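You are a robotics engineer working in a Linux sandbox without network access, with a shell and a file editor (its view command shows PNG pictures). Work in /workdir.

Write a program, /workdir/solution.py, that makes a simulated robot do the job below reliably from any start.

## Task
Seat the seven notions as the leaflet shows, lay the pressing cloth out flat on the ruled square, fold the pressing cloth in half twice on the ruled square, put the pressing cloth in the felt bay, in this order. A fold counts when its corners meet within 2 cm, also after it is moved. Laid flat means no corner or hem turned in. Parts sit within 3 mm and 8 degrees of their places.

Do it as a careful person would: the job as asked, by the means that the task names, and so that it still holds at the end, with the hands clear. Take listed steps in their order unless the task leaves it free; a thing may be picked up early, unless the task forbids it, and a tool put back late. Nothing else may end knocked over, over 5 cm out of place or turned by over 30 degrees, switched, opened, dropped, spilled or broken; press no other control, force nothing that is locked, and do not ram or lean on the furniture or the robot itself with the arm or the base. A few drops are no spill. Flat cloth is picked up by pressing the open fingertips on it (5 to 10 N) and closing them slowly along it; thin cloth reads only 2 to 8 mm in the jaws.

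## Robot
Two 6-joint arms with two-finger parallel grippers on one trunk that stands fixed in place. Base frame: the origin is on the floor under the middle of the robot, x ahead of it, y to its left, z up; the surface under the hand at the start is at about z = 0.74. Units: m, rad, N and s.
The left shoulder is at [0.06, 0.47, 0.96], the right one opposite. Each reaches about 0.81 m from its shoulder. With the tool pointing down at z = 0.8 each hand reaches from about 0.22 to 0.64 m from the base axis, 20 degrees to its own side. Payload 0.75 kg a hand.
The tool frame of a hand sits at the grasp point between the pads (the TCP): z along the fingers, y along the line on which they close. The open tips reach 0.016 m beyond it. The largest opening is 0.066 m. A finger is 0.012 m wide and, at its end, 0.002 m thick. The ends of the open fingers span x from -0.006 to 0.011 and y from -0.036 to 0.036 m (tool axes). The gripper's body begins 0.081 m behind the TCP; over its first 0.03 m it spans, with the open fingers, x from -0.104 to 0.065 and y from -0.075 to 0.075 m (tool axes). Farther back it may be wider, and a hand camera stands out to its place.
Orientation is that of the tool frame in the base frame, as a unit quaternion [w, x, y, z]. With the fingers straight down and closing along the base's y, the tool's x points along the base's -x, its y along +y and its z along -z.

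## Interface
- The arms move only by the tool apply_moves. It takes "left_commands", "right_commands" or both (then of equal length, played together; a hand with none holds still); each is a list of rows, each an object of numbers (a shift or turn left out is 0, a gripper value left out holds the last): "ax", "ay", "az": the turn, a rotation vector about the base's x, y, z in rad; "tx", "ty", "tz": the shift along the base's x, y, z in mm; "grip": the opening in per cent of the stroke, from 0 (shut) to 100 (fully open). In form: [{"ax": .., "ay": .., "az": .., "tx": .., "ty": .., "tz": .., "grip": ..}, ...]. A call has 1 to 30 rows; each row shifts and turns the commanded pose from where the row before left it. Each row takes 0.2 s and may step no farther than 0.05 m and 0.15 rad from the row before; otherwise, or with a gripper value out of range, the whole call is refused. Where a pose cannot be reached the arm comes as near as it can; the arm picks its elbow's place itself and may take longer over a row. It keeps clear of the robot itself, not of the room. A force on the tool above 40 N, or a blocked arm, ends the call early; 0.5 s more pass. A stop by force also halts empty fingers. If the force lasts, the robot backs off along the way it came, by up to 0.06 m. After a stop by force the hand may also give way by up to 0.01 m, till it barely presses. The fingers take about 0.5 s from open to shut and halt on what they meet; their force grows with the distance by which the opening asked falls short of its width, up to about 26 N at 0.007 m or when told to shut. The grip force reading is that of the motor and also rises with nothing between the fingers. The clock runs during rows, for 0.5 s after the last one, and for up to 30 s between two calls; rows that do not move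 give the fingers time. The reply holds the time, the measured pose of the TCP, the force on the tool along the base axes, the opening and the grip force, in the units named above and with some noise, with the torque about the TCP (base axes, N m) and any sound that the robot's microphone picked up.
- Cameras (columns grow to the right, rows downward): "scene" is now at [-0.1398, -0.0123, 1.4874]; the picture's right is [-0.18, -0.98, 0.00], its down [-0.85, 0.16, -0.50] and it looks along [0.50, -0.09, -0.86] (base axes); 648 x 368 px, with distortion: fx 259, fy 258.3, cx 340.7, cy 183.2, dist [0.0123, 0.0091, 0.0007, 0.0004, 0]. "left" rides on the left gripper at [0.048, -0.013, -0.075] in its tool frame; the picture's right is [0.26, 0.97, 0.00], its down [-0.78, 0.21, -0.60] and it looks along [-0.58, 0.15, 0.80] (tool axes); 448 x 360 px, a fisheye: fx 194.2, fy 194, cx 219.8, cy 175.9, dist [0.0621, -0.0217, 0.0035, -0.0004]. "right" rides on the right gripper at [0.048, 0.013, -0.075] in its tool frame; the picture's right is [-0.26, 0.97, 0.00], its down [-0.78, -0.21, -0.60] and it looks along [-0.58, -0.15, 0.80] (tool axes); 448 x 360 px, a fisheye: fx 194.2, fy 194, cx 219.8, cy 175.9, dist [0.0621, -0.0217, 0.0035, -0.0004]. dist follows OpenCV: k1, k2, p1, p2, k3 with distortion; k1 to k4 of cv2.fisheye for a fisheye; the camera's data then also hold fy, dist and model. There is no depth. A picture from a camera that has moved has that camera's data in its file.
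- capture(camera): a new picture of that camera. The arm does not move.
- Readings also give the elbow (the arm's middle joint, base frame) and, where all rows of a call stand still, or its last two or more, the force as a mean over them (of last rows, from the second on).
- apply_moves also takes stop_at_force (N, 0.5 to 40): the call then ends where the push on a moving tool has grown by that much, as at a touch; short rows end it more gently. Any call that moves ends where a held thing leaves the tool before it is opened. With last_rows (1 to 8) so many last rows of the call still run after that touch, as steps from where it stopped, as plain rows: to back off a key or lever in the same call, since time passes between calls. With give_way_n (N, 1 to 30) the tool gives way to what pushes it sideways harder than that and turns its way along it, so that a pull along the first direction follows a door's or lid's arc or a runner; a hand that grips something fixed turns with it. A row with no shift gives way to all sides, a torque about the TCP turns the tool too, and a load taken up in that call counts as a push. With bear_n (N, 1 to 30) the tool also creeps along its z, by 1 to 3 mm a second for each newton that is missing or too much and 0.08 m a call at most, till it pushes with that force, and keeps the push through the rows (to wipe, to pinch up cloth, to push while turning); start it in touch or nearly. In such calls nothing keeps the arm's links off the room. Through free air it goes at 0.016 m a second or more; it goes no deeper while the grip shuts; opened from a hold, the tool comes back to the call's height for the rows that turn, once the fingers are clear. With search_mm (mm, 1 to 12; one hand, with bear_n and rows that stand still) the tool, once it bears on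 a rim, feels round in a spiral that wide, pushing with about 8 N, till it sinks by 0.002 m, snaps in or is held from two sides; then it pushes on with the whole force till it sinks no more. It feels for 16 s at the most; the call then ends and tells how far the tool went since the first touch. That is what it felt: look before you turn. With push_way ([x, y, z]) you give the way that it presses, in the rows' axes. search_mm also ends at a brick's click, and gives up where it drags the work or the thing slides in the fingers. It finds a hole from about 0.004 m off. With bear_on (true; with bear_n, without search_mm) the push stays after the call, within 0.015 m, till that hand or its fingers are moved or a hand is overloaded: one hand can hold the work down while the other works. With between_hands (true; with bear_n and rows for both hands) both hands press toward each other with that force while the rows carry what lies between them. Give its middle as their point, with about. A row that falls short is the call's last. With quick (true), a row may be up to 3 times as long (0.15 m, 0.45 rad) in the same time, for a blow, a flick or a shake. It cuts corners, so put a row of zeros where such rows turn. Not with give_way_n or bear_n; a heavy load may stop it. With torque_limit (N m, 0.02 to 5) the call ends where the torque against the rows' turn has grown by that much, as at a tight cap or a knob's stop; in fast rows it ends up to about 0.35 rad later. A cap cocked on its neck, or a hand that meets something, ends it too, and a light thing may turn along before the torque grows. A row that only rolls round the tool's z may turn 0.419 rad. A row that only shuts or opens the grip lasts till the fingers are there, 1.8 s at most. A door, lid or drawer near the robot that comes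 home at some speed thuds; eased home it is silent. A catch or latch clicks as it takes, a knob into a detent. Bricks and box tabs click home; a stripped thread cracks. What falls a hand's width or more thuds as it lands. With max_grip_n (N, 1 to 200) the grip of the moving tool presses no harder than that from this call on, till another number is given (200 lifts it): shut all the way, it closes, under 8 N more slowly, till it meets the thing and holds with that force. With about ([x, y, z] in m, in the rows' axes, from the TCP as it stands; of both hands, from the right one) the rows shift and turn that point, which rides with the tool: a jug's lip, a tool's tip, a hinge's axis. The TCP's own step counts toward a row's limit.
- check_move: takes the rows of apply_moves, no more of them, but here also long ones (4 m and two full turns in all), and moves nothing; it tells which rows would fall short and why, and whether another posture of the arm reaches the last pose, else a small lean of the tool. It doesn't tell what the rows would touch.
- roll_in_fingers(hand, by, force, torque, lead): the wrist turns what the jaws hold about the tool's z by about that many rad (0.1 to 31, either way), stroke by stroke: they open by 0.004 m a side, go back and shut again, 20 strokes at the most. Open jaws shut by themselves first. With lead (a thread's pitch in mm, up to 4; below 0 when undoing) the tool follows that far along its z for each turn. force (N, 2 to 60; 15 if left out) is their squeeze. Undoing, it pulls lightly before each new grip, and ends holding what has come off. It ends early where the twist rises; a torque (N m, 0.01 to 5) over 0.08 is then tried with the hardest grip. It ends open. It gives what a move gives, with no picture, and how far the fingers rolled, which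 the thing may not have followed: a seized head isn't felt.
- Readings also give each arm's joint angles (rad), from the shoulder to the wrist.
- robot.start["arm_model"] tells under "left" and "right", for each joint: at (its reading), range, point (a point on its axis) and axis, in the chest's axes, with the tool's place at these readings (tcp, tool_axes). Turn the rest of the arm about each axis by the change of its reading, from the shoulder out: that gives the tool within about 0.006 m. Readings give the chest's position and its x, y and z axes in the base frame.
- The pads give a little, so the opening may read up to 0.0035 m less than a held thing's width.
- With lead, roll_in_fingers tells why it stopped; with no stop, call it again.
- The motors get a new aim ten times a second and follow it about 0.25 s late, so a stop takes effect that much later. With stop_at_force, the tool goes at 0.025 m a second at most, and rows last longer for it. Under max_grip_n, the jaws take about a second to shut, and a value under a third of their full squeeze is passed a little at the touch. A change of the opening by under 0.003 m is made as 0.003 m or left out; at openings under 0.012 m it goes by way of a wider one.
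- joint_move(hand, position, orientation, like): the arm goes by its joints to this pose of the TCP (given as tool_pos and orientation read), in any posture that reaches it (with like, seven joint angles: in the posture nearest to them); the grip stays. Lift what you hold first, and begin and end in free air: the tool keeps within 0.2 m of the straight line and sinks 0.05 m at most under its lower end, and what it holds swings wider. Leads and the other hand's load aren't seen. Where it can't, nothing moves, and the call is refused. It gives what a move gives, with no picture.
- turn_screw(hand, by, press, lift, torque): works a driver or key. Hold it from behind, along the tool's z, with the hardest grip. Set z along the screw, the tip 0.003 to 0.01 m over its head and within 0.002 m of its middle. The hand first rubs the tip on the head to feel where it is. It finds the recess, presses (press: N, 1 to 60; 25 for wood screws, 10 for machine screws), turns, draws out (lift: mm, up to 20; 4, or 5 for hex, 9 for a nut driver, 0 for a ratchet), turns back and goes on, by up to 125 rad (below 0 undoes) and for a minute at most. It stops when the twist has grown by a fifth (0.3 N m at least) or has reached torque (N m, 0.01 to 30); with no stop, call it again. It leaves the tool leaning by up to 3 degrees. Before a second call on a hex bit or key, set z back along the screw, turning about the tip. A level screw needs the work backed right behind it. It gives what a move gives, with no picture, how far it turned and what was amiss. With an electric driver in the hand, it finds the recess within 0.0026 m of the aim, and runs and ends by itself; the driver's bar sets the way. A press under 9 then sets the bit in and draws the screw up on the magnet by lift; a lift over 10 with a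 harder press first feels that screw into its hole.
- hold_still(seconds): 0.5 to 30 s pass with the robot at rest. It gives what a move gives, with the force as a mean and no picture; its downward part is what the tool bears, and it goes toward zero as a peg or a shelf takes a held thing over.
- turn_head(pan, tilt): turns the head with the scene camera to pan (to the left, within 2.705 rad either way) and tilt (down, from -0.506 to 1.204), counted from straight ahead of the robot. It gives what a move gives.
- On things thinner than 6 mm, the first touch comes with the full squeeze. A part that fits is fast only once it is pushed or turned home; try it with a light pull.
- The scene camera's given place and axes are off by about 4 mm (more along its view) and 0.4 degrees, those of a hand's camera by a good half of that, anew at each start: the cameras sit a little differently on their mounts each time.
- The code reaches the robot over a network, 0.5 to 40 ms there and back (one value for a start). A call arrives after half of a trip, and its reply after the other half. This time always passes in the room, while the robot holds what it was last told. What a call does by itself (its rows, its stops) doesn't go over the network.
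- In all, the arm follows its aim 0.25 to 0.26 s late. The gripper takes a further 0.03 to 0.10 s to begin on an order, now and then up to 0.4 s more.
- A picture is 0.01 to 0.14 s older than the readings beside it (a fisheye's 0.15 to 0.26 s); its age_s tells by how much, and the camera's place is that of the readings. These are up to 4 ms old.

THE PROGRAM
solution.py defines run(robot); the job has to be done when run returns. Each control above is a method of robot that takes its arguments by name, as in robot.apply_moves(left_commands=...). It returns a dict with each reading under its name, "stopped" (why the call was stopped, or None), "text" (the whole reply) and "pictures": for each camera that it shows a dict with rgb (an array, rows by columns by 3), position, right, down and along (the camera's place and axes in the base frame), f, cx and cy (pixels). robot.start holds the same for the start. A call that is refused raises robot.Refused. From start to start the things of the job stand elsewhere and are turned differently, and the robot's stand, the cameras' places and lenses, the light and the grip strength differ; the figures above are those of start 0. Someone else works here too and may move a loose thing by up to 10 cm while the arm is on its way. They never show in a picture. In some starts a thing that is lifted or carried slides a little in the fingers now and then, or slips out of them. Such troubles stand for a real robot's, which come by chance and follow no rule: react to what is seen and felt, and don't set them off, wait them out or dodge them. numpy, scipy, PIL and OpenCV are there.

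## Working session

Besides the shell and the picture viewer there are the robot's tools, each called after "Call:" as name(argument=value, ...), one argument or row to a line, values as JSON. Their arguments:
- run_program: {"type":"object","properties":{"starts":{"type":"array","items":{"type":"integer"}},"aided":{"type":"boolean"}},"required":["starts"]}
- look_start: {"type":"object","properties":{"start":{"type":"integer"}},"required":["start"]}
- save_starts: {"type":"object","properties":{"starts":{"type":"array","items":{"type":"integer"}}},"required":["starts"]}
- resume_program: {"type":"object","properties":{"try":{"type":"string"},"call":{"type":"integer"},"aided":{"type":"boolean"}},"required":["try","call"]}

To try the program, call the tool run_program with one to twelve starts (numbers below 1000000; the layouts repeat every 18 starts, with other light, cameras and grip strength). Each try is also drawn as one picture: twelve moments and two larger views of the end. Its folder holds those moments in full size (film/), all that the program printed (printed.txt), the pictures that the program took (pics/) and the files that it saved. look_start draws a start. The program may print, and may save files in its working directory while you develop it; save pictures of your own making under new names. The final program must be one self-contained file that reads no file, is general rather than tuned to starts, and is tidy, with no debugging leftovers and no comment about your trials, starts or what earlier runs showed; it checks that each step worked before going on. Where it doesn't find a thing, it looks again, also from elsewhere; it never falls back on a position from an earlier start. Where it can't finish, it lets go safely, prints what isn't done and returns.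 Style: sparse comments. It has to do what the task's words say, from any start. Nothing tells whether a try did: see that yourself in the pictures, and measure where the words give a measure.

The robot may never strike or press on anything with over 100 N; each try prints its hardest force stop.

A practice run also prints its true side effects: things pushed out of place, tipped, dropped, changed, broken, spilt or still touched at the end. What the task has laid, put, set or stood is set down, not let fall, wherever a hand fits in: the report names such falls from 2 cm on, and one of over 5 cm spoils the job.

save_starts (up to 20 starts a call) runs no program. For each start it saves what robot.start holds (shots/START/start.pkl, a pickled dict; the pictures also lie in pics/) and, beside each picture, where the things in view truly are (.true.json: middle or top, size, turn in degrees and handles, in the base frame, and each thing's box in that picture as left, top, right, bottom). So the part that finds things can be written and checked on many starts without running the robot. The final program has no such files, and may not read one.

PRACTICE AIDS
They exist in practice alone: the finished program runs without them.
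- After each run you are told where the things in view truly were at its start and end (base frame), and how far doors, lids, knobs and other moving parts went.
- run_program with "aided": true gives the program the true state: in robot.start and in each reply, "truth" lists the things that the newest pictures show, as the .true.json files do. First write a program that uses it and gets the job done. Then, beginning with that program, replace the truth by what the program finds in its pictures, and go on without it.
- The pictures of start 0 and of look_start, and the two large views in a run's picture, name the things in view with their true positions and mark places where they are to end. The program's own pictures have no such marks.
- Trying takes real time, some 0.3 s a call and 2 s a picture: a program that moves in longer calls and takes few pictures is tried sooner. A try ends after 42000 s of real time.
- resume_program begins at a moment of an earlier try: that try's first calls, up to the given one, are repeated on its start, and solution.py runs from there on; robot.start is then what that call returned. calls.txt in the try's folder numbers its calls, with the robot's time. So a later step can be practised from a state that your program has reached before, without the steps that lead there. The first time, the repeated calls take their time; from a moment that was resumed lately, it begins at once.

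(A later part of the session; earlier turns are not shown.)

```bash
cd /workdir && cat src/a_geometry.py src/b_robot.py
```

```text
"""Seats the notions in the fitting tray, then spreads, folds and stows the pressing cloth."""
import copy
import itertools

import cv2
import numpy as np
from scipy import ndimage, optimize
from scipy.spatial.transform import Rotation

TABLE = 0.74
UP = np.array([0.0, 0.0, 1.0])
DOWN = np.diag([-1.0, 1.0, -1.0])


class Failed(Exception):
    pass


def unit(v):
    v = np.asarray(v, float)
    return v / (np.linalg.norm(v, axis=-1, keepdims=True) + 1e-12)


def length(v):
    return np.linalg.norm(v, axis=-1)


def turn(rotvec):
    return cv2.Rodrigues(np.asarray(rotvec, float))[0]


def turn_between(a, b):
    return Rotation.from_matrix(b @ a.T).as_rotvec()


def heading(angle):
    return np.stack([np.cos(angle), np.sin(angle), np.zeros_like(angle)], -1)


def bearing(v):
    return np.arctan2(v[1], v[0])


def wrap(angle, period=2 * np.pi):
    return (angle + period / 2) % period - period / 2


def at_height(p, z):
    return np.array([p[0], p[1], z])


class Pose:
    def __init__(self, p, R):
        self.p, self.R = np.array(p, float), np.array(R, float)

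    def __call__(self, local):
        return np.asarray(local, float) @ self.R.T + self.p

    def local(self, world):
        return (np.asarray(world, float) - self.p) @ self.R

    def __mul__(self, other):
        return Pose(self(other.p), self.R @ other.R)

    def inverse(self):
        return Pose(-self.p @ self.R, self.R.T)

    def nudged(self, twist):
        return Pose(self.p + twist[:3], turn(twist[3:]) @ self.R)

    def shifted(self, shift):
        return Pose(self.p + shift, self.R)

    def twist_to(self, other):
        return np.r_[other.p - self.p, turn_between(self.R, other.R)]


def flat_pose(x, y, yaw, z=TABLE):
    return Pose([x, y, z], turn(UP * yaw))


class Solid:
    """A block whose upright edges are rounded, up to being a cylinder."""

    def __init__(self, pose, low, high, rounding=0.0):
        self.pose = pose * Pose(np.add(low, high) / 2, np.eye(3))
        self.half, self.rounding = np.subtract(high, low) / 2, rounding

    def gap(self, points):
        def outside(d):
            return length(np.maximum(d, 0)) + np.minimum(d.max(-1), 0)

        d = np.abs(self.pose.local(points)) - self.half
        return outside(np.stack([outside(d[..., :2] + self.rounding) - self.rounding, d[..., 2]], -1)).min()


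def post(foot, radius, height):
    return Solid(Pose(foot, np.eye(3)), [-radius, -radius, -0.05], [radius, radius, height], radius)


def lattice(*axes):
    return np.array(list(itertools.product(*axes)), float)


class View:
    """One picture with its lens and the camera's pose."""

    def __init__(self, picture, gains=1.0):
        self.rgb = (np.asarray(picture["rgb"])[..., :3] * gains).astype(np.float32)
        u, _, v = np.linalg.svd(np.array([picture["right"], picture["down"], picture["along"]], float).T)
        self.pose = Pose(picture["position"], u @ v)
        self.focal = np.array([picture["f"], picture["fy"]], float)
        self.centre = np.array([picture["cx"], picture["cy"]], float)
        self.dist = np.array(picture["dist"], float)
        self.fisheye = picture["model"] == "fisheye"

    def placed(self, pose):
        view = copy.copy(self)
        view.pose = pose
        return view

    def pixel(self, q):
        x, y, z, k = q[..., 0], q[..., 1], q[..., 2], self.dist
        if self.fisheye:
            r = np.hypot(x, y) + 1e-12
            t = np.arctan2(r, z)
            s = t * t
            d = t * (1 + s * (k[0] + s * (k[1] + s * (k[2] + s * k[3])))) / r
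            u, v = x * d, y * d
        else:
            z = np.maximum(z, 0.02)
            x, y = x / z, y / z
            s = x * x + y * y
            d = 1 + s * (k[0] + s * (k[1] + s * k[4]))
            u = x * d + 2 * k[2] * x * y + k[3] * (s + 2 * x * x)
            v = y * d + k[2] * (s + 2 * y * y) + 2 * k[3] * x * y
        return np.stack([u, v], -1) * self.focal + self.centre

    def project(self, points):
        return self.pixel(self.pose.local(points))

    def ray(self, uv):
        m, k = (np.asarray(uv, float) - self.centre) / self.focal, self.dist
        if self.fisheye:
            d = length(m) + 1e-12
            t = d
            for _ in range(8):
                s = t * t
                t = d / (1 + s * (k[0] + s * (k[1] + s * (k[2] + s * k[3]))))
            q = np.concatenate([m * (np.sin(t) / d)[..., None], np.cos(t)[..., None]], -1)
        else:
            q = np.concatenate([m, np.ones(m.shape[:-1] + (1,))], -1)
            for _ in range(6):
                q[..., :2] -= (self.pixel(q) - uv) / self.focal
        return unit(q) @ self.pose.R.T

    def on_level(self, uv, z):
        ray = self.ray(uv)
        return self.pose.p + ray * ((z - self.pose.p[2]) / ray[..., 2])[..., None]


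def sample(image, uv):
    flat = np.asarray(uv, np.float32).reshape(-1, 2)
    width = 1024
    padded = np.zeros((-(-len(flat) // width) * width, 2), np.float32)
    padded[:len(flat)] = flat
    values = cv2.remap(image, padded.reshape(-1, width, 2), None, cv2.INTER_LINEAR)
    return values.reshape((-1,) + image.shape[2:])[:len(flat)].reshape(np.shape(uv)[:-1] + image.shape[2:])


def blur(image, sigma):
    return cv2.GaussianBlur(np.asarray(image, np.float32), (0, 0), sigma)


def disc(radius):
    return cv2.getStructuringElement(cv2.MORPH_ELLIPSE, (2 * radius + 1, 2 * radius + 1))


class Plan:
    """A level raster seen from above: rows run along x, columns along y."""

    def __init__(self, xs, ys, cell, z=TABLE):
        self.origin, self.cell, self.z = np.array([xs[0], ys[0]]), cell, z
        x, y = np.meshgrid(np.arange(xs[0], xs[1], cell), np.arange(ys[0], ys[1], cell), indexing="ij")
        self.points = np.stack([x, y, np.full_like(x, z)], -1)

    def draw(self, view, image=None):
        return sample(view.rgb if image is None else image, view.project(self.points))

    def index(self, points):
        return ((np.asarray(points)[..., :2] - self.origin) / self.cell)[..., ::-1]

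    def point(self, index):
        xy = np.asarray(index, float)[..., ::-1] * self.cell + self.origin
        return np.concatenate([xy, np.full(xy.shape[:-1] + (1,), self.z)], -1)


def segment(a, b, count):
    a, b = np.array(a, float), np.array(b, float)
    points = a + (b - a) * ((np.arange(count) + 0.5) / count)[:, None]
    return points, np.tile(unit(b - a), (count, 1))


def circle(centre, radius, count):
    angles = (np.arange(count) + 0.5) * 2 * np.pi / count
    return np.array(centre, float) + radius * heading(angles), heading(angles + np.pi / 2)


def joined(curves):
    return tuple(np.concatenate(part) for part in zip(*curves))


class Fit:
    """Moves a model's curves onto the peaks of a response that is searched across them.

    curves(x) gives pixels and pixels a little farther along; response(uv) rates profiles,
    which run to the right of the curves as the picture shows them.
    """

    def __init__(self, curves, response, spread, spans, start=None, least=0.04, noise=0.3):
        prior = np.diag(1 / np.square(spread))
        self.x = np.zeros(len(spread)) if start is None else np.array(start, float)
        self.info = prior * 0
        for span in spans:
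            uv, ahead = curves(self.x)
            normal = unit(ahead - uv)[:, ::-1] * [-1, 1]
            steps = np.arange(-span - 3, span + 3.01, 0.5)
            offset, self.strength = self.peaks(response(uv[:, None] + normal[:, None] * steps[:, None]), steps, span)
            found = self.strength > least
            aim = (uv * normal).sum(1) + offset
            for _ in range(3):
                miss = (curves(self.x)[0] * normal).sum(1) - aim
                slope = np.stack([((curves(self.x + 1e-5 * e)[0] * normal).sum(1) - aim - miss) / 1e-5
                                  for e in np.eye(len(spread))], 1)
                weight = found / (1 + (miss / max(0.5, span / 4)) ** 2) ** (1 if span > 3 else 2) / noise ** 2
                self.info = slope.T @ (slope * weight[:, None])
                self.x = self.x - np.linalg.solve(self.info + prior, slope.T @ (weight * miss) + prior @ self.x)
        self.miss = np.where(found, (curves(self.x)[0] * normal).sum(1) - aim, np.inf)
        self.good = np.abs(self.miss) < 0.8
        self.sigma = np.sqrt(np.diag(np.linalg.inv(self.info + prior)))

    @staticmethod
    def peaks(profiles, steps, span):
        left, mid, right, steps = profiles[:, :-2], profiles[:, 1:-1], profiles[:, 2:], steps[1:-1]
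        rating = np.where((mid >= left) & (mid >= right) & (np.abs(steps) <= span), mid, 0)
        best = (np.arange(len(mid)), np.argmax(rating * np.exp(-0.5 * (steps / span) ** 2), 1))
        bend = np.minimum(left[best] - 2 * mid[best] + right[best], -1e-9)
        return steps[best[1]] + np.clip(0.25 * (left[best] - right[best]) / bend, -0.5, 0.5), rating[best]


def rise(profiles):
    return 4 * ndimage.gaussian_filter1d(profiles, 2.0, axis=1, order=1, mode="nearest")


def descend(misses, x, step=0.1, rounds=8):
    """Damped least squares over unknowns of about unit size."""
    miss, damping = misses(x), 0.01
    for _ in range(rounds):
        slope = np.stack([(misses(x + step * e) - miss) / step for e in np.eye(len(x))], 1)
        for _ in range(4):
            trial = x - np.linalg.solve(slope.T @ slope + damping * np.eye(len(x)), slope.T @ miss)
            after = misses(trial)
            if after @ after < miss @ miss:
                x, miss, damping = trial, after, damping / 3
                break
            damping *= 6
        else:
            break
    return x, miss @ miss
JOINTS = [0, 1, 3, 4, 5, 6]
PLAY = np.array([5.0, 10.0, 9.0, 1.0, 2.0, 2.0]) * 1e-3
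STIFFNESS = np.array([60.0, 220.0, 250.0, 25.0, 25.0, 10.0])
# Joint zeros, sag of shoulder and elbow, tool offset, base offset and base yaw.
ARM_SPREAD = np.r_[np.radians([1.5, 1, 1, 4, 3, 3]), 0.01, 0.02, [0.001] * 3, [0.006] * 3, 0.006, 0.006, 0.002, 0.006]
DRAG = 0.45
PAD = np.array([0.003, 0.0, 0.0])
TIP = 0.016
OPENING = 0.066
REACH = 0.575
FINGER_OUTLINE = np.array([[-0.0115, 0.0356, -0.0141], [-0.0009, 0.0326, 0.0153],
                           [0.0089, 0.0329, 0.016], [0.0119, 0.0438, -0.0027]])
BODY = np.array([[[-0.04, -0.075, -0.12], [0.04, 0.075, -0.081]], [[-0.04, -0.04, -0.23], [0.062, 0.04, -0.065]],
                 [[-0.107, -0.035, -0.18], [0, 0.035, -0.095]]])
PLATFORM = Solid(flat_pose(0, 0, 0), [-0.5, -0.8, -0.2], [0.172, 0.8, 0.095])


def finger_points(width, side):
    back, across, outer = lattice(np.r_[0:0.04:0.004, 0.04:0.1:0.01], [0, 0.5, 1], [0, 0.5, 1]).T
    return np.c_[(0.006 + 0.15 * back) * across - (0.004 + 0.36 * back) * (1 - across),
                 side * (width / 2 + outer * np.minimum(0.002 + 0.48 * back, 0.042)), TIP - back]


def hand_points(width):
    """Points on the fingers and on the gripper's body, in the frame of the pads."""
    body = [lattice(*(np.linspace(a, b, n) for a, b, n in zip(*box, (7, 7, 3)))) for box in BODY]
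    return np.concatenate([finger_points(width, side) for side in (1, -1)] + body)


def hand_solids(pose):
    return [Solid(pose, *box) for box in BODY]


def clearance(pose, width, solids):
    points = pose(hand_points(width))
    return min(solid.gap(points) for solid in solids)


def tool_axes(yaw, lean=(0.0, 0.0)):
    """Fingers down with the camera looking toward yaw, then leaning so that they point along lean."""
    return turn([lean[1], -lean[0], 0.0]) @ turn(UP * yaw) @ DOWN


def yaw_and_lean(R):
    angle = np.arccos(np.clip(-R[2, 2], -1, 1))
    lean = unit(R[:2, 2]) * angle
    return bearing(-(turn([-lean[1], lean[0], 0.0]) @ R)[:, 0]), lean


class Arm:
    """An arm whose true pose is learnt from its camera; poses are those of the middle of its pads."""

    def __init__(self, name, start):
        model, chest = start["arm_model"][name], np.array(start["chest position"])
        self.name, self.side = name, 1 if name == "left" else -1
        self.zero = np.array(model["at"])[JOINTS]
        self.limits = np.array(model["range"])[JOINTS]
        self.pivots = np.array(model["point"])[JOINTS] + chest
        self.axes = unit(np.array(model["axis"])[JOINTS])
        u, _, v = np.linalg.svd(np.array(model["tool_axes"]).T)
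        self.rest = Pose(np.array(model["tcp"]) + chest, u @ v)
        self.shoulder = self.pivots[1]
        self.errors, self.doubt = np.zeros(len(ARM_SPREAD)), np.diag(ARM_SPREAD ** 2)
        self.mount_error = np.zeros(3)
        self.slack, self.strain = np.zeros(6), np.zeros(6)
        self.read(start)

    def read(self, reply):
        w, x, y, z = reply[self.name + "_orientation"]
        self.reading = Pose(reply[self.name + "_tool_pos"], Rotation.from_quat([x, y, z, w]).as_matrix())
        angles = np.array(reply[self.name + "_joint angles"])[JOINTS]
        self.q = self.solve(self.reading, angles, lambda q: self.nominal(q)[0])
        self.pose = self.true(self.q)
        self.width = reply[self.name + "_grip_width"]
        self.force = np.array(reply[self.name + "_force"])

    def nominal(self, q):
        R, t, axes, pivots = np.eye(3), np.zeros(3), [], []
        for axis, pivot, angle in zip(self.axes, self.pivots, q - self.zero):
            axes.append(R @ axis)
            pivots.append(R @ pivot + t)
            R = R @ turn(axis * angle)
            t = pivots[-1] - R @ pivot
        pose = Pose(t, R) * self.rest
        return pose, np.vstack([np.cross(axes, pose.p - np.array(pivots)).T, np.array(axes).T])

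    def true(self, q, errors=None):
        e = self.errors if errors is None else errors
        bent = q + e[:6]
        bent[1:3] += e[6:8] * self.nominal(q)[1][2, 1:3]
        return Pose(e[14:17], turn(UP * e[17])) * self.nominal(bent)[0] * Pose(e[8:11] + PAD, turn(e[11:14]))

    def solve(self, goal, q, forward=None):
        forward = forward or self.true
        for _ in range(12):
            miss = forward(q).twist_to(goal)
            if length(miss) < 2e-5:
                break
            J = self.nominal(q)[1]
            q = q + np.clip(np.linalg.solve(J.T @ J + 1e-5 * np.eye(6), J.T @ miss), -0.4, 0.4)
        return q

    def learn(self, twist, info):
        slope = np.stack([self.pose.twist_to(self.true(self.q, self.errors + 1e-5 * e)) / 1e-5
                          for e in np.eye(len(self.errors))], 1)
        info = info @ np.linalg.inv(np.eye(6) + np.diag([0.0005 ** 2] * 3 + [0.002 ** 2] * 3) @ info)
        self.doubt = np.linalg.inv(np.linalg.inv(self.doubt) + slope.T @ info @ slope)
        self.errors = self.errors + self.doubt @ slope.T @ info @ twist
        self.doubt += np.diag((ARM_SPREAD / 50) ** 2)
        self.pose = self.true(self.q)

    def outward(self, p):
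        return bearing(np.asarray(p)[:2] - self.shoulder[:2])

    def lean_to_reach(self, p, limit=REACH):
        """The least outward lean with which the pads get to p."""
        way = heading(self.outward(p))
        for angle in np.radians(np.arange(0, 90, 1.0)):
            if length(p - 0.2 * (way * np.sin(angle) - UP * np.cos(angle)) - self.shoulder) < limit:
                break
        return way[:2] * angle

    def over(self, p, yaw=None):
        p = np.array(p, float)
        return Pose(p, tool_axes(self.outward(p) if yaw is None else yaw, self.lean_to_reach(p)))

    def reaches(self, pose, limit=REACH + 0.008):
        return length(pose([0, 0, -0.2]) - self.shoulder) < limit

    def between(self, a, b, part):
        (yaw_a, lean_a), (yaw_b, lean_b) = yaw_and_lean(a.R), yaw_and_lean(b.R)
        yaw_a, yaw_b = (self.outward(p) + wrap(yaw - self.outward(p)) for p, yaw in ((a.p, yaw_a), (b.p, yaw_b)))
        return Pose(a.p + (b.p - a.p) * part, tool_axes(yaw_a + (yaw_b - yaw_a) * part, lean_a + (lean_b - lean_a) * part))

    def rows(self, poses, loads):
        """Rows through these poses that press down with these loads and allow for friction in the joints and below."""
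        rows, q, slack = [], self.q, self.slack
        last = self.nominal(q + slack + self.strain)[0]
        for pose, before, load in zip(poses, poses[:1] + poses, loads):
            ahead = self.solve(pose, q)
            slack = np.clip(slack + np.clip(8 * (ahead - q), -1.2 * PLAY, 1.2 * PLAY), -PLAY, PLAY)
            J = self.nominal(ahead)[1][:3]
            way = (pose.p - before.p) * [1, 1, 0]
            self.strain = load * (DRAG * way / max(length(way), 0.002) - UP) @ J / STIFFNESS
            q, command = ahead, self.nominal(ahead + slack + self.strain)[0]
            step = last.twist_to(command)
            step /= max(1, length(step[:3]) / 0.049, length(step[3:]) / 0.148)
            last = last.nudged(step)
            rows.append(dict(zip(("tx", "ty", "tz", "ax", "ay", "az"), map(float, step * [1e3, 1e3, 1e3, 1, 1, 1]))))
        return rows, q + slack


class Rig:
    def __init__(self, robot):
        self.robot = robot
        self.left, self.right = self.arms = [Arm(name, robot.start) for name in ("left", "right")]
        self.scene_fix = Pose(np.zeros(3), np.eye(3))
        self.gains = {camera: np.ones(3) for camera in ("scene", "left", "right")}
        self.mat = self.tray = None
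        self.fixtures = []
        self.cloth_y = 0.0

    def take(self, reply):
        for arm in self.arms:
            arm.read(reply)
            if reply["stopped"]:
                arm.slack, arm.strain = np.zeros(6), np.zeros(6)
        self.reply = reply
        return not reply["stopped"] and "out of reach" not in reply["text"]

    def play(self, paths, grips=None, loads=0.0, **options):
        """Runs one pose a row for each arm; False if the call stopped or fell short."""
        count = len(next(iter(paths.values())))
        for first in range(0, count, 30):
            commands, aims = {}, {}
            for arm, poses in paths.items():
                rows, aims[arm] = arm.rows(poses[first:first + 30], np.broadcast_to(loads, count)[first:])
                if grips and arm in grips:
                    for row, width in zip(rows, np.broadcast_to(grips[arm], count)[first:]):
                        row["grip"] = float(np.clip(100 * width / OPENING, 0, 100))
                commands[arm.name + "_commands"] = rows
            done = self.take(self.robot.apply_moves(**commands, **options))
            for arm, aim in aims.items():
                arm.slack, arm.strain = np.clip(aim - arm.q, -PLAY, PLAY) * done, arm.strain * done
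            if not done:
                return False
        return True

    def move(self, routes, step=0.03, grips=None, **options):
        """Takes the arms together along lists of waypoints, easing in and out."""
        routes = {arm: [arm.pose] + (route if isinstance(route, list) else [route]) for arm, route in routes.items()}
        legs = []
        for i in range(len(next(iter(routes.values()))) - 1):
            size = 1e-4
            for arm, route in routes.items():
                swing = 4 * length(route[i].twist_to(arm.between(route[i], route[i + 1], 0.25))[3:])
                size = max(size, length(route[i + 1].p - route[i].p) / step, swing / min(0.11, 8 * step))
            legs.append(size)
        marks = np.r_[0, np.cumsum(legs)]
        speeds = np.ones(int(np.ceil(marks[-1])))
        if marks[-1] * step > 0.012 and step > 0.006:
            speeds = np.r_[0.4, speeds, 0.5, 0.2, 0.05]
        places = np.interp(np.cumsum(speeds) / speeds.sum() * marks[-1], marks, np.arange(len(marks)))
        paths = {arm: [arm.between(route[i], route[i + 1], t - i) for t in places for i in [min(int(t), len(legs) - 1)]]
                 for arm, route in routes.items()}
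        return self.play(paths, grips, **options)

    def settle(self, goals, within=0.001, tries=8):
        for _ in range(tries):
            misses = {arm: arm.pose.twist_to(goal) for arm, goal in goals.items()}
            off = {arm: goals[arm] for arm, miss in misses.items() if length(miss[:3]) > within or length(miss[3:]) > 0.015}
            if not off:
                return True
            if not self.move(off, step=0.01):
                return False
        return False

    def go(self, arm, route, step=0.03, width=None, within=0.004):
        route = route if isinstance(route, list) else [route]
        done = self.move({arm: route}, step, None if width is None else {arm: width})
        if done:
            self.settle({arm: route[-1]}, within)
        return done

    def grip(self, widths, rows=1, **options):
        """Takes the fingers to these openings, evenly over the rows."""
        commands = {arm.name + "_commands": [{"grip": float(np.clip(100 * w / OPENING, 0, 100))}
                                             for w in np.linspace(arm.width, width, rows + 1)[1:]]
                    for arm, width in widths.items()}
        return self.take(self.robot.apply_moves(**commands, **options))

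    def let_go(self, arms, width, rows=3):
        for _ in range(3):
            self.grip({arm: width for arm in arms}, rows)
            if all(arm.width > width - 0.004 for arm in arms):
                return

    def pause(self, seconds=0.5):
        self.take(self.robot.hold_still(seconds=seconds))

    def look(self, arm):
        self.pause()
        view = View(self.robot.capture(camera=arm.name)["pictures"][arm.name], self.gains[arm.name])
        view.mount = (arm.reading.inverse() * view.pose).shifted(-PAD - arm.mount_error)
        view.opening = arm.width
        return view.placed(arm.pose * view.mount)

    def scene(self):
        view = View(self.robot.capture(camera="scene")["pictures"]["scene"], self.gains["scene"])
        return view.placed(self.scene_fix * view.pose)

    def park(self, *arms):
        routes = {}
        for arm in arms:
            rest = arm.over([0.33, arm.side * 0.5, 1.02], 0.0)
            if length(rest.p - arm.pose.p) > 0.03:
                routes[arm] = [arm.pose.shifted(UP * np.clip(0.9 - arm.pose.p[2], 0, 0.2)), rest]
        if routes:
            self.move(routes, step=0.035)


def fingers_offset(view):
    """How far the open fingers lie from where the camera's given mount puts them."""
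    curves = []
    for side in (1, -1):
        corners = FINGER_OUTLINE * [1, side, 1] - PAD
        for a, b, count in zip(corners, corners[1:], (14, 6, 14)):
            ends = [a + (b - a) * 0.15, b - (b - a) * 0.15]
            curves.append(segment(*ends[::-side], count))
    points, along = joined(curves)
    view, grey = view.placed(view.mount), view.rgb.mean(-1) / 255
    fit = Fit(lambda x: (view.project(points + x), view.project(points + x + 1e-4 * along)),
              lambda uv: rise(sample(grey, uv)), [0.003] * 3, [12, 8, 4, 2], least=0.08)
    return fit.x if fit.good.mean() > 0.7 else None
```

```bash
cd /workdir && cat src/c_mat.py src/e_tray_sight.py src/f_notion_sight.py
```

```text
MAT = np.array([0.36, 0.38])
MAT_COLOUR = np.array([0.81, 1.0, 0.89])
MAT_LINES = joined([segment(*(np.array([[t, -0.5, 0], [t, 0.5, 0]])[:, order] * np.r_[MAT, 1]), 32)
                    for t in np.arange(-3, 4) / 8 for order in ([0, 1, 2], [1, 0, 2])])


def ruled_lines(rgb, size=7):
    """Where a picture is green, and how strongly pale lines stand out on that green."""
    smooth = blur(rgb, 0.8)
    ground = cv2.morphologyEx(smooth, cv2.MORPH_OPEN, np.ones((size, size), np.uint8))
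    r, g, b = np.moveaxis(ground, -1, 0)
    green = ((g > 1.02 * r) & (g > 1.02 * b) & (2 * g > 1.1 * (r + b)) & (g > 60) & (r > 0.55 * g)).astype(np.float32)
    return green, (smooth[..., 0] - r) / (g + 20) * cv2.erode(green, np.ones((3, 3), np.uint8))


def along_ridges(ridges):
    return lambda uv: ndimage.gaussian_filter1d(sample(ridges, uv), 1.5, axis=1)


def find_mat(view):
    green, ridges = ruled_lines(view.rgb, 5)
    plan = Plan((0.0, 0.95), (-0.7, 0.5), 0.004)
    seen = plan.draw(view, green)
    lines = blur(np.clip(plan.draw(view, ridges) / 0.05, 0, 1), 1.0)
    stencil = Plan((-0.26, 0.261), (-0.26, 0.261), 0.004)
    best = (0, None)
    for yaw in np.radians(np.arange(-30, 31, 2)):
        local = flat_pose(0, 0, yaw).local(stencil.points)[..., :2] / MAT
        edge = np.abs(local).max(-1)
        area = np.where(edge < 0.5, 1, -1.0 * (edge < 0.55)).astype(np.float32)
        ruled = ((np.abs(wrap(local, 1 / 8)).min(-1) < 0.01) & (edge < 0.48)).astype(np.float32)
        rating = cv2.filter2D(seen, -1, area, borderType=0) + cv2.filter2D(lines, -1, ruled, borderType=0)
        _, top, _, place = cv2.minMaxLoc(rating)
        if top > best[0]:
            best = (top, np.r_[plan.point(place)[:2], yaw])
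    if best[0] < 3000:
        return None
    points, along = MAT_LINES

    def curves(x):
        mat = flat_pose(*(best[1] + x))
        return view.project(mat(points)), view.project(mat(points + 1e-4 * along))

    fit = Fit(curves, along_ridges(ridges), [0.01, 0.01, 0.05], [4, 3, 2], least=0.015)
    return flat_pose(*(best[1] + fit.x)) if np.isfinite(fit.miss).sum() > 120 else None


def fit_on_mat(view, mat, pivot, spread, spans, start=None):
    """The twist about the pivot that brings a view's camera into line with the mat's ruling."""
    points, along = mat(MAT_LINES[0]), MAT_LINES[1] @ mat.R.T
    hold = Pose(pivot, np.eye(3))
    mount = hold.inverse() * view.pose

    def curves(x):
        moved = view.placed(hold.nudged(x) * mount)
        return moved.project(points), moved.project(points + 1e-4 * along)

    if not hasattr(view, "ridges"):
        view.green, view.ridges = ruled_lines(view.rgb, 7 if view.fisheye else 5)
    fit = Fit(curves, along_ridges(view.ridges), spread, spans, start, least=0.03 if view.fisheye else 0.015)
    fit.view = view.placed(hold.nudged(fit.x) * mount)
    return fit


def first_fit_on_mat(view, mat, pivot):
    """As fit_on_mat, for an arm that may be several degrees off."""
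    view.green, view.ridges = ruled_lines(view.rgb)
    near = blur(np.clip(view.ridges / 0.1, 0, 1), 3)
    cells = (np.array(list(itertools.product(range(-5, 5), range(-5, 5)))) + 0.5) / 8
    centres, inside = mat(np.c_[cells * MAT, np.zeros(len(cells))]), np.abs(cells).max(1) < 0.5
    hold, points = Pose(pivot, np.eye(3)), mat(MAT_LINES[0])
    mount = hold.inverse() * view.pose

    def on_green(moved):
        return sample(view.green, moved.project(centres)) @ np.where(inside, 1, -1)

    def rating(x):
        moved = view.placed(hold.nudged(x) * mount)
        return sample(near, moved.project(points)).sum() + on_green(moved)

    shifts = [np.zeros(3)] + [0.012 * heading(a) for a in np.arange(4) * np.pi / 2]
    starts = [np.r_[shift, np.radians(angles)] for shift in shifts
              for angles in itertools.product(np.arange(-9, 10, 3), repeat=3)]
    fits = [fit_on_mat(view, mat, pivot, [0.015] * 3 + [0.1] * 3, [12, 8, 5, 3, 2], x)
            for x in sorted(starts, key=rating)[-8:]]
    return max(fits, key=lambda fit: fit.good.sum() + 5 * on_green(fit.view) - 4 * (length(fit.x[:3]) / 0.008) ** 2)


def look_on_mat(rig, arm):
    """A picture whose camera is placed by the mat's ruling, from which the arm learns too."""
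    view = rig.look(arm)
    fit = fit_on_mat(view, rig.mat, arm.pose.p, [0.004] * 3 + [0.02] * 3, [10, 6, 3, 2])
    fit.view.sure = fit.good.sum() > 70 and fit.good.sum() > 0.7 * np.isfinite(fit.miss).sum()
    if not fit.view.sure:
        view.sure = False
        return view
    arm.learn(fit.x, fit.info)
    return fit.view


def white_balance(view, mat):
    cells = (np.array(list(itertools.product(range(-4, 4), repeat=2))) + 0.5) / 8
    uv = view.project(mat(np.c_[cells * MAT, np.zeros(len(cells))]))
    colour = np.median(sample(view.rgb, uv)[sample(view.green, uv) > 0.9], 0)
    return MAT_COLOUR * colour[1] / colour


def calibrate_scene(rig):
    for pan, tilt in ((-0.1, 0.9), (-0.25, 1.0), (0.1, 1.0), (-0.1, 0.75)):
        rig.take(rig.robot.turn_head(pan=pan, tilt=tilt))
        rig.pause()
        view = rig.scene()
        rig.mat = find_mat(view)
        if rig.mat is not None:
            fit = fit_on_mat(view, rig.mat, view.pose.p, [0.005, 0.005, 0.008] + [0.007] * 3, [3, 2, 2])
            rig.scene_fix = fit.view.pose * view.pose.inverse()
            rig.gains["scene"] = white_balance(fit.view, rig.mat)
            return fit.view
    raise Failed("the ruled square was not found")


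def calibrate_arm(rig, arm):
    x, y = rig.mat.p[:2]
    near = np.clip(y + arm.side * 0.1, -0.3, 0.04) if arm.side < 0 else max(y + 0.12, 0.0)
    stations = [(x - 0.06, near, 0.97, -0.5), (x - 0.08, near - 0.03 * arm.side, 0.9, 0.0), (x, near, 0.9, -0.9)]
    known = 0
    for *p, swing in stations + [(a, b, c + 0.03, d + 0.3) for a, b, c, d in stations]:
        rig.go(arm, arm.over(p, arm.outward(p) - arm.side * swing), width=OPENING, within=0.02)
        if known:
            known += look_on_mat(rig, arm).sure
        else:
            view = rig.look(arm)
            offset = fingers_offset(view)
            if offset is None:
                continue
            view.mount = view.mount.shifted(-offset)
            fit = first_fit_on_mat(view.placed(arm.pose * view.mount), rig.mat, arm.pose.p)
            if fit.good.sum() > 150 and length(fit.x[:3]) < 0.028:
                arm.mount_error, known = offset, 1
                arm.learn(fit.x, fit.info)
                rig.gains[arm.name] = white_balance(fit.view, rig.mat)
        if known == 3:
            return
    raise Failed(f"the {arm.name} camera could not be matched to the ruled square")
BOARD = 0.008


class Turned:
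    """A round shape, given by pairs of radius and height in mm."""

    def __init__(self, *profile, dark=False):
        self.dark, (self.radius, self.height) = dark, np.max(profile, 0) / 1e3
        self.points = np.concatenate([circle([0, 0, z], r, 48)[0] for r, z in profile]) / 1e3

    def outline(self, pose, eye, spacing=0.003):
        """Points and directions along its silhouette, which has the shape on its right."""
        points = pose(self.points)
        axis = unit(points.mean(0) - eye)
        across = unit(np.cross(axis, [0.6, 0.8, 0.1]))
        flat = (points - eye) @ np.c_[across, np.cross(axis, across)] * (length(points.mean(0) - eye) / ((points - eye) @ axis))[:, None]
        loop = cv2.convexHull((1e3 * flat).astype(np.float32), returnPoints=False)[:, 0]
        loop = np.r_[loop, loop[0]]
        marks = np.r_[0, np.cumsum(length(np.diff(flat[loop], axis=0)))]
        count = max(12, int(marks[-1] / spacing))
        places = np.interp((np.arange(count) + 0.5) / count * marks[-1], marks, np.arange(len(marks)))
        a, b = points[loop[places.astype(int)]], points[loop[places.astype(int) + 1]]
        return a + (b - a) * (places % 1)[:, None], unit(b - a)


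def in_clear(view, hidden=()):
    """The pixels that show neither the fingers nor these sets of points."""
    rows, columns = np.indices(view.rgb.shape[:2])
    clear = (np.hypot(columns - view.centre[0], rows - view.centre[1]) < (218 if view.fisheye else np.inf)).astype(np.uint8)
    hidden = list(hidden)
    if view.fisheye:
        hand = view.pose * view.mount.inverse()
        for side in (1, -1):
            slices = hand(finger_points(view.opening, side)).reshape(-1, 9, 3)
            hidden += list(np.concatenate([slices[:-1], slices[1:]], 1))
    for points in hidden:
        cv2.fillConvexPoly(clear, cv2.convexHull(view.project(points).round().astype(np.int32)), 0)
    return cv2.erode(clear, disc(2), borderValue=0).astype(np.float32)


def edges(view, clear, dark):
    """The response to steps in colour; at the points marked dark, only to those that are darker on the right."""
    image = np.log(view.rgb + 15)

    def response(uv):
        steps = rise(sample(image, uv))
        steps = np.where(np.reshape(dark, (-1, 1)), -steps[..., :2].mean(-1), length(steps))
        return steps * (sample(clear, uv[:, uv.shape[1] // 2]) > 0.5)[:, None]

    return response


def fit_outline(view, curve, pivot, response, spread, spans, least):
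    """The twist about the pivot that brings points with directions along them onto edges."""
    points, along = curve
    ends = np.stack([points, points + 1e-4 * along]) - pivot.p
    spread = np.array(spread)
    free = np.flatnonzero(spread)

    def moved(x):
        twist = np.zeros(6)
        twist[free] = x
        return Pose(pivot.p + pivot.R @ twist[:3], turn(pivot.R @ twist[3:]))

    fit = Fit(lambda x: view.project(moved(x)(ends)), response, spread[free], spans, least=least)
    fit.change = moved(fit.x) * Pose(-pivot.p, np.eye(3))
    return fit


TRAY_MARKS = [((-0.088, y), Turned((19, 0), (19, 0.2))) for y in (0.09, 0.03, -0.03)] + [
    ((-0.088, -0.09), Turned((6.2, 0), (6.2, 11))), ((-0.147, 0.08), Turned((27.8, 0), (27.8, 7))),
    ((-0.147, -0.005), Turned((24.1, 0), (24.1, 8))), ((-0.147, -0.085), Turned((12.9, 0), (12.9, 22.5)))]
TRAY_EDGE = np.array([[-0.052, 0.125, 0], [-0.18, 0.125, 0], [-0.18, -0.125, 0], [-0.052, -0.125, 0]])
TRAY_LINES = joined([segment(a, b, 20) for a, b in zip(TRAY_EDGE, TRAY_EDGE[1:])] + [circle([-0.147, -0.085, 0.022], 0.0088, 20)])
BAY = np.array([0.065, 0.0, 0.0])
BAY_SIZE = np.array([0.216, 0.236])


def search_tray(view, clear):
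    """The place where the wooden board and the felt bay fit the picture best."""
    plan = Plan((0.05, 0.9), (-0.85, 0.0), 0.003, TABLE + BOARD)
    r, g, b = np.moveaxis(plan.draw(view, blur(view.rgb, 0.6)), -1, 0)
    seen, level = plan.draw(view, clear), (r + g + b) / 3 + 10
    wood = (soft_step((np.minimum(r, 1.15 * g) - b) / level - 0.15, 0.05) * (r > 0.97 * g) * (1.6 * g > r) - 0.5) * seen
    felt = (soft_step((g - r) / level - 0.3, 0.05) * (g > b) - 0.5) * seen
    stencil = Plan((-0.24, 0.241), (-0.24, 0.241), plan.cell, 0)
    best = (0, None)
    for yaw in np.radians(np.arange(-30, 31, 2)):
        local = flat_pose(0, 0, yaw, 0).local(stencil.points)
        board = (np.abs(local[..., :2] - [-0.115, 0]) - [0.065, 0.125]).max(-1)
        board = np.where(board < 0, 1, -1.0 * (board < 0.03) * (local[..., 0] < -0.05))
        for centre, shape in TRAY_MARKS[:3]:
            board[length(local[..., :2] - centre) < shape.radius] = -2
        bay = (np.abs((local - BAY)[..., :2]) - BAY_SIZE / 2).max(-1)
        bay = np.where(bay < 0, 0.3, -0.3 * (bay < 0.03))
        rating = sum(cv2.filter2D(a.astype(np.float32), -1, k.astype(np.float32), borderType=0) for a, k in ((wood, board), (felt, bay)))
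        _, top, _, place = cv2.minMaxLoc(rating)
        if top > best[0]:
            best = (top, flat_pose(*plan.point(place)[:2], yaw, plan.z))
    return best[1]


def fit_tray(view, clear, tray, spans):
    """The tray's pose as this camera has it, if its seats and edges match."""
    response = edges(view, clear, True)
    curve = joined([shape.outline(tray * flat_pose(*centre, 0, 0), view.pose.p) for centre, shape in TRAY_MARKS]
                   + [(tray(TRAY_LINES[0]), TRAY_LINES[1] @ tray.R.T)])
    fit = fit_outline(view, curve, tray * flat_pose(-0.11, 0, 0, 0), response, [0.01, 0.01, 0.003, 0.01, 0.01, 0.05], spans, 0.05)
    fit.pose = fit.change * tray
    fit.shown = (sample(clear, view.project(fit.change(curve[0]))) > 0.5).sum()
    fit.sure = fit.good.sum() > max(45, 0.65 * fit.shown)
    return fit


def see_tray(view, tray, hidden=()):
    """Looks for the tray where it was, then anywhere; None if it is not seen."""
    clear = in_clear(view, hidden)
    fit = None if tray is None else fit_tray(view, clear, tray, [5, 3, 2, 2])
    if fit is None or not fit.sure:
        guess = search_tray(view, clear)
        if guess is None:
            return None
        fits = [fit_tray(view, clear, guess.shifted(shift), [8, 5, 3, 2]) for shift in lattice(*[[-0.006, 0, 0.006]] * 2, [0])]
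        fit = fit_tray(view, clear, max(fits, key=lambda fit: fit.good.sum()).pose, [2, 2])
    return fit.pose if fit.sure else None
def darkness(r, g, b):
    return -np.log(r + g + b + 30) / 0.9


def glint(r, g, b):
    return np.log(np.minimum(g, b) + 10) / 0.35


def yellow(r, g, b):
    return (np.minimum(r, g) - b) / (g + 10) / 0.25


def teal(r, g, b):
    return (np.minimum(g, b) - r) / (g + 10) / 0.5


def magenta(r, g, b):
    return np.clip((np.minimum(r, b) - g) / (r + 30), 0, 0.3) / 0.12


class Notion:
    """A round thing made of parts from the top down; its cue marks one ring of radii against another at some height."""

    def __init__(self, name, parts, cue, rings, seat, entry, grip, thread=None):
        self.name, self.parts, self.cue, self.thread = name, parts, cue, thread
        self.level, self.rings = rings[0] / 1e3, np.array(rings[1:]) / 1e3
        self.seat, self.entry = np.r_[TRAY_MARKS[seat][0], 0], entry / 1e3
        self.tips, self.waist = np.array(grip) / 1e3
        self.radius, self.height = max(part.radius for part in parts), max(part.height for part in parts)
        self.points = np.concatenate([part.points[::4] for part in parts])
        self.pose = self.hold = None
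        self.seated = False

    def solid(self):
        return Solid(self.pose, [-self.radius] * 2 + [0], [self.radius] * 2 + [self.height], self.radius)

    def outline(self, view, pose):
        curves, covers = [], []
        for part in self.parts[::1 if pose.local(view.pose.p)[2] > self.height / 2 else -1]:
            points, along = part.outline(pose, view.pose.p, 0.002)
            uv = view.project(points).astype(np.float32)
            free = np.array([all(cv2.pointPolygonTest(cover, tuple(map(float, p)), True) < -2 for cover in covers) for p in uv])
            curves.append((points[free], along[free], np.full(free.sum(), part.dark)))
            covers.append(uv)
        return joined(curves)

    def fit(self, view, clear, pose, spread, spans):
        """Fits its outline; share is the part of it that lies on edges, among the part that is shown."""
        points, along, dark = self.outline(view, pose)
        middle = pose * flat_pose(0, 0, 0, self.height / 2)
        fit = fit_outline(view, (points, along), middle, edges(view, clear, dark), spread, spans, 0.06)
        shown = sample(clear, view.project(fit.change(points))) > 0.5
        near = np.abs(fit.miss) < 0.5 + 0.0004 * view.focal[0] / length(middle.p - view.pose.p)
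        fit.pose, fit.shown, fit.share = fit.change * pose, shown.mean(), near.sum() / max(shown.sum(), 1)
        return fit

    def response(self, view, plan):
        """How much each place of the plan looks like its foot, and whether that can be told."""
        uv = view.project(plan.points + UP * self.level)
        cue = sample(self.cue(*np.moveaxis(blur(view.rgb, 0.6), -1, 0)).astype(np.float32), uv)
        half = int(self.rings.max() / plan.cell) + 1
        radius = length(np.moveaxis(np.indices((2 * half + 1,) * 2) - half, 0, -1)) * plan.cell
        inner, outer = (((radius >= a) & (radius <= b)).astype(np.float32) for a, b in self.rings)
        seen = cv2.filter2D(sample(view.clear, uv), -1, outer / outer.sum()) > 0.99
        rough = np.sqrt(np.maximum(cv2.filter2D(cue * cue, -1, outer / outer.sum()) - cv2.filter2D(cue, -1, outer / outer.sum()) ** 2, 0))
        return np.tanh(cv2.filter2D(cue, -1, inner / inner.sum() - outer / outer.sum()) - ROUGH[self.cue.__name__] * rough) * seen, seen

    def wears_thread(self, views, pose):
        """How well the side of a reel at this pose shows its own thread."""
        colours = []
        for view in views:
            way = view.pose.p - pose.p
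            slant = length(way[:2]) / way[2]
            if slant > 0.25:
                points = pose.p + 0.0148 * heading(bearing(way) + np.linspace(-0.6, 0.6, 5)) + UP * (0.021 - 0.002 / slant)
                uv = view.project(points)
                colours += list(sample(view.rgb, uv)[sample(view.clear, uv) > 0.5])
        if not colours:
            return None
        r, g, b = np.median(colours, 0)
        return "blue" if b > 1.2 * r + 8 else "red" if r > 1.8 * g + 12 else "black"


ROUGH = dict(darkness=2.0, glint=0.0, yellow=0.5, teal=0.5, magenta=0.0)


def the_notions():
    """In the leaflet's order."""
    reel = [Turned((3.5, 38.7), dark=True), Turned((16.2, 36.9), (16.2, 39.5), (15.2, 40)),
            Turned((14.8, 4), (14.8, 37), dark=True), Turned((15.2, 0), (16.2, 0.5), (16.2, 3))]
    thimble = [Turned((5.9, 23)), Turned((10.2, 0), (10.2, 2.5), (8.4, 19))]
    tape = [Turned((7.2, 22)), Turned((21.9, 0), (22.5, 3), (22.5, 18.5), (20, 22))]
    cushion = [Turned((17.5, 15), (19.1, 22), (17.5, 30), (12, 35), (5, 38)), Turned((18, 0), (18, 14), dark=True)]
    pen = [Turned((8, 45), (8, 47), (7.4, 54), (3.1, 64)), Turned((7.5, 0), (7.5, 44))]
    return [Notion(colour + " reel", reel, darkness, (40, (0, 2.5), (6, 12)), seat, 28, (10, 30), colour)
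            for seat, colour in enumerate(("blue", "red", "black"))] + [
        Notion("thimble", thimble, glint, (22, (0, 4), (7.5, 10)), 3, 14, (5, 11)),
        Notion("tape measure", tape, yellow, (20, (17, 22), (25, 32)), 4, 8, (10, 16)),
        Notion("pincushion", cushion, teal, (27, (0, 16), (22, 28)), 5, 8, (11, 22)),
        Notion("chalk pen", pen, magenta, (51, (0, 5), (11, 16)), 6, 22, (27, 40))]


def sightings(notion, views, plan, count=5):
    """Upright poses at which these views show such a thing, the best first."""
    responses, seen = (np.sum(maps, 0) for maps in zip(*(notion.response(view, plan) for view in views)))
    mean = responses / (seen + 0.3)
    peaks = np.argwhere((mean == ndimage.maximum_filter(mean, int(0.02 / plan.cell))) & (mean > 0.15))
    found = []
    for index in sorted(map(tuple, peaks), key=lambda index: -mean[index])[:count]:
        fits = [notion.fit(view, view.clear, Pose(plan.points[index], np.eye(3)), [0.003, 0.003, 0.001, 0, 0, 0], [4, 2, 2]) for view in views]
        fits = [fit for fit in fits if fit.shown > 0.7]
        if fits:
            pose = Pose(np.median([fit.pose.p for fit in fits], 0), np.eye(3))
            share = np.mean([fit.share for fit in fits])
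            if share > 0.55 and mean[index] > 0.25:
                found.append((mean[index] * share ** 2, pose))
    return [pose for _, pose in sorted(found, key=lambda item: -item[0])]
```

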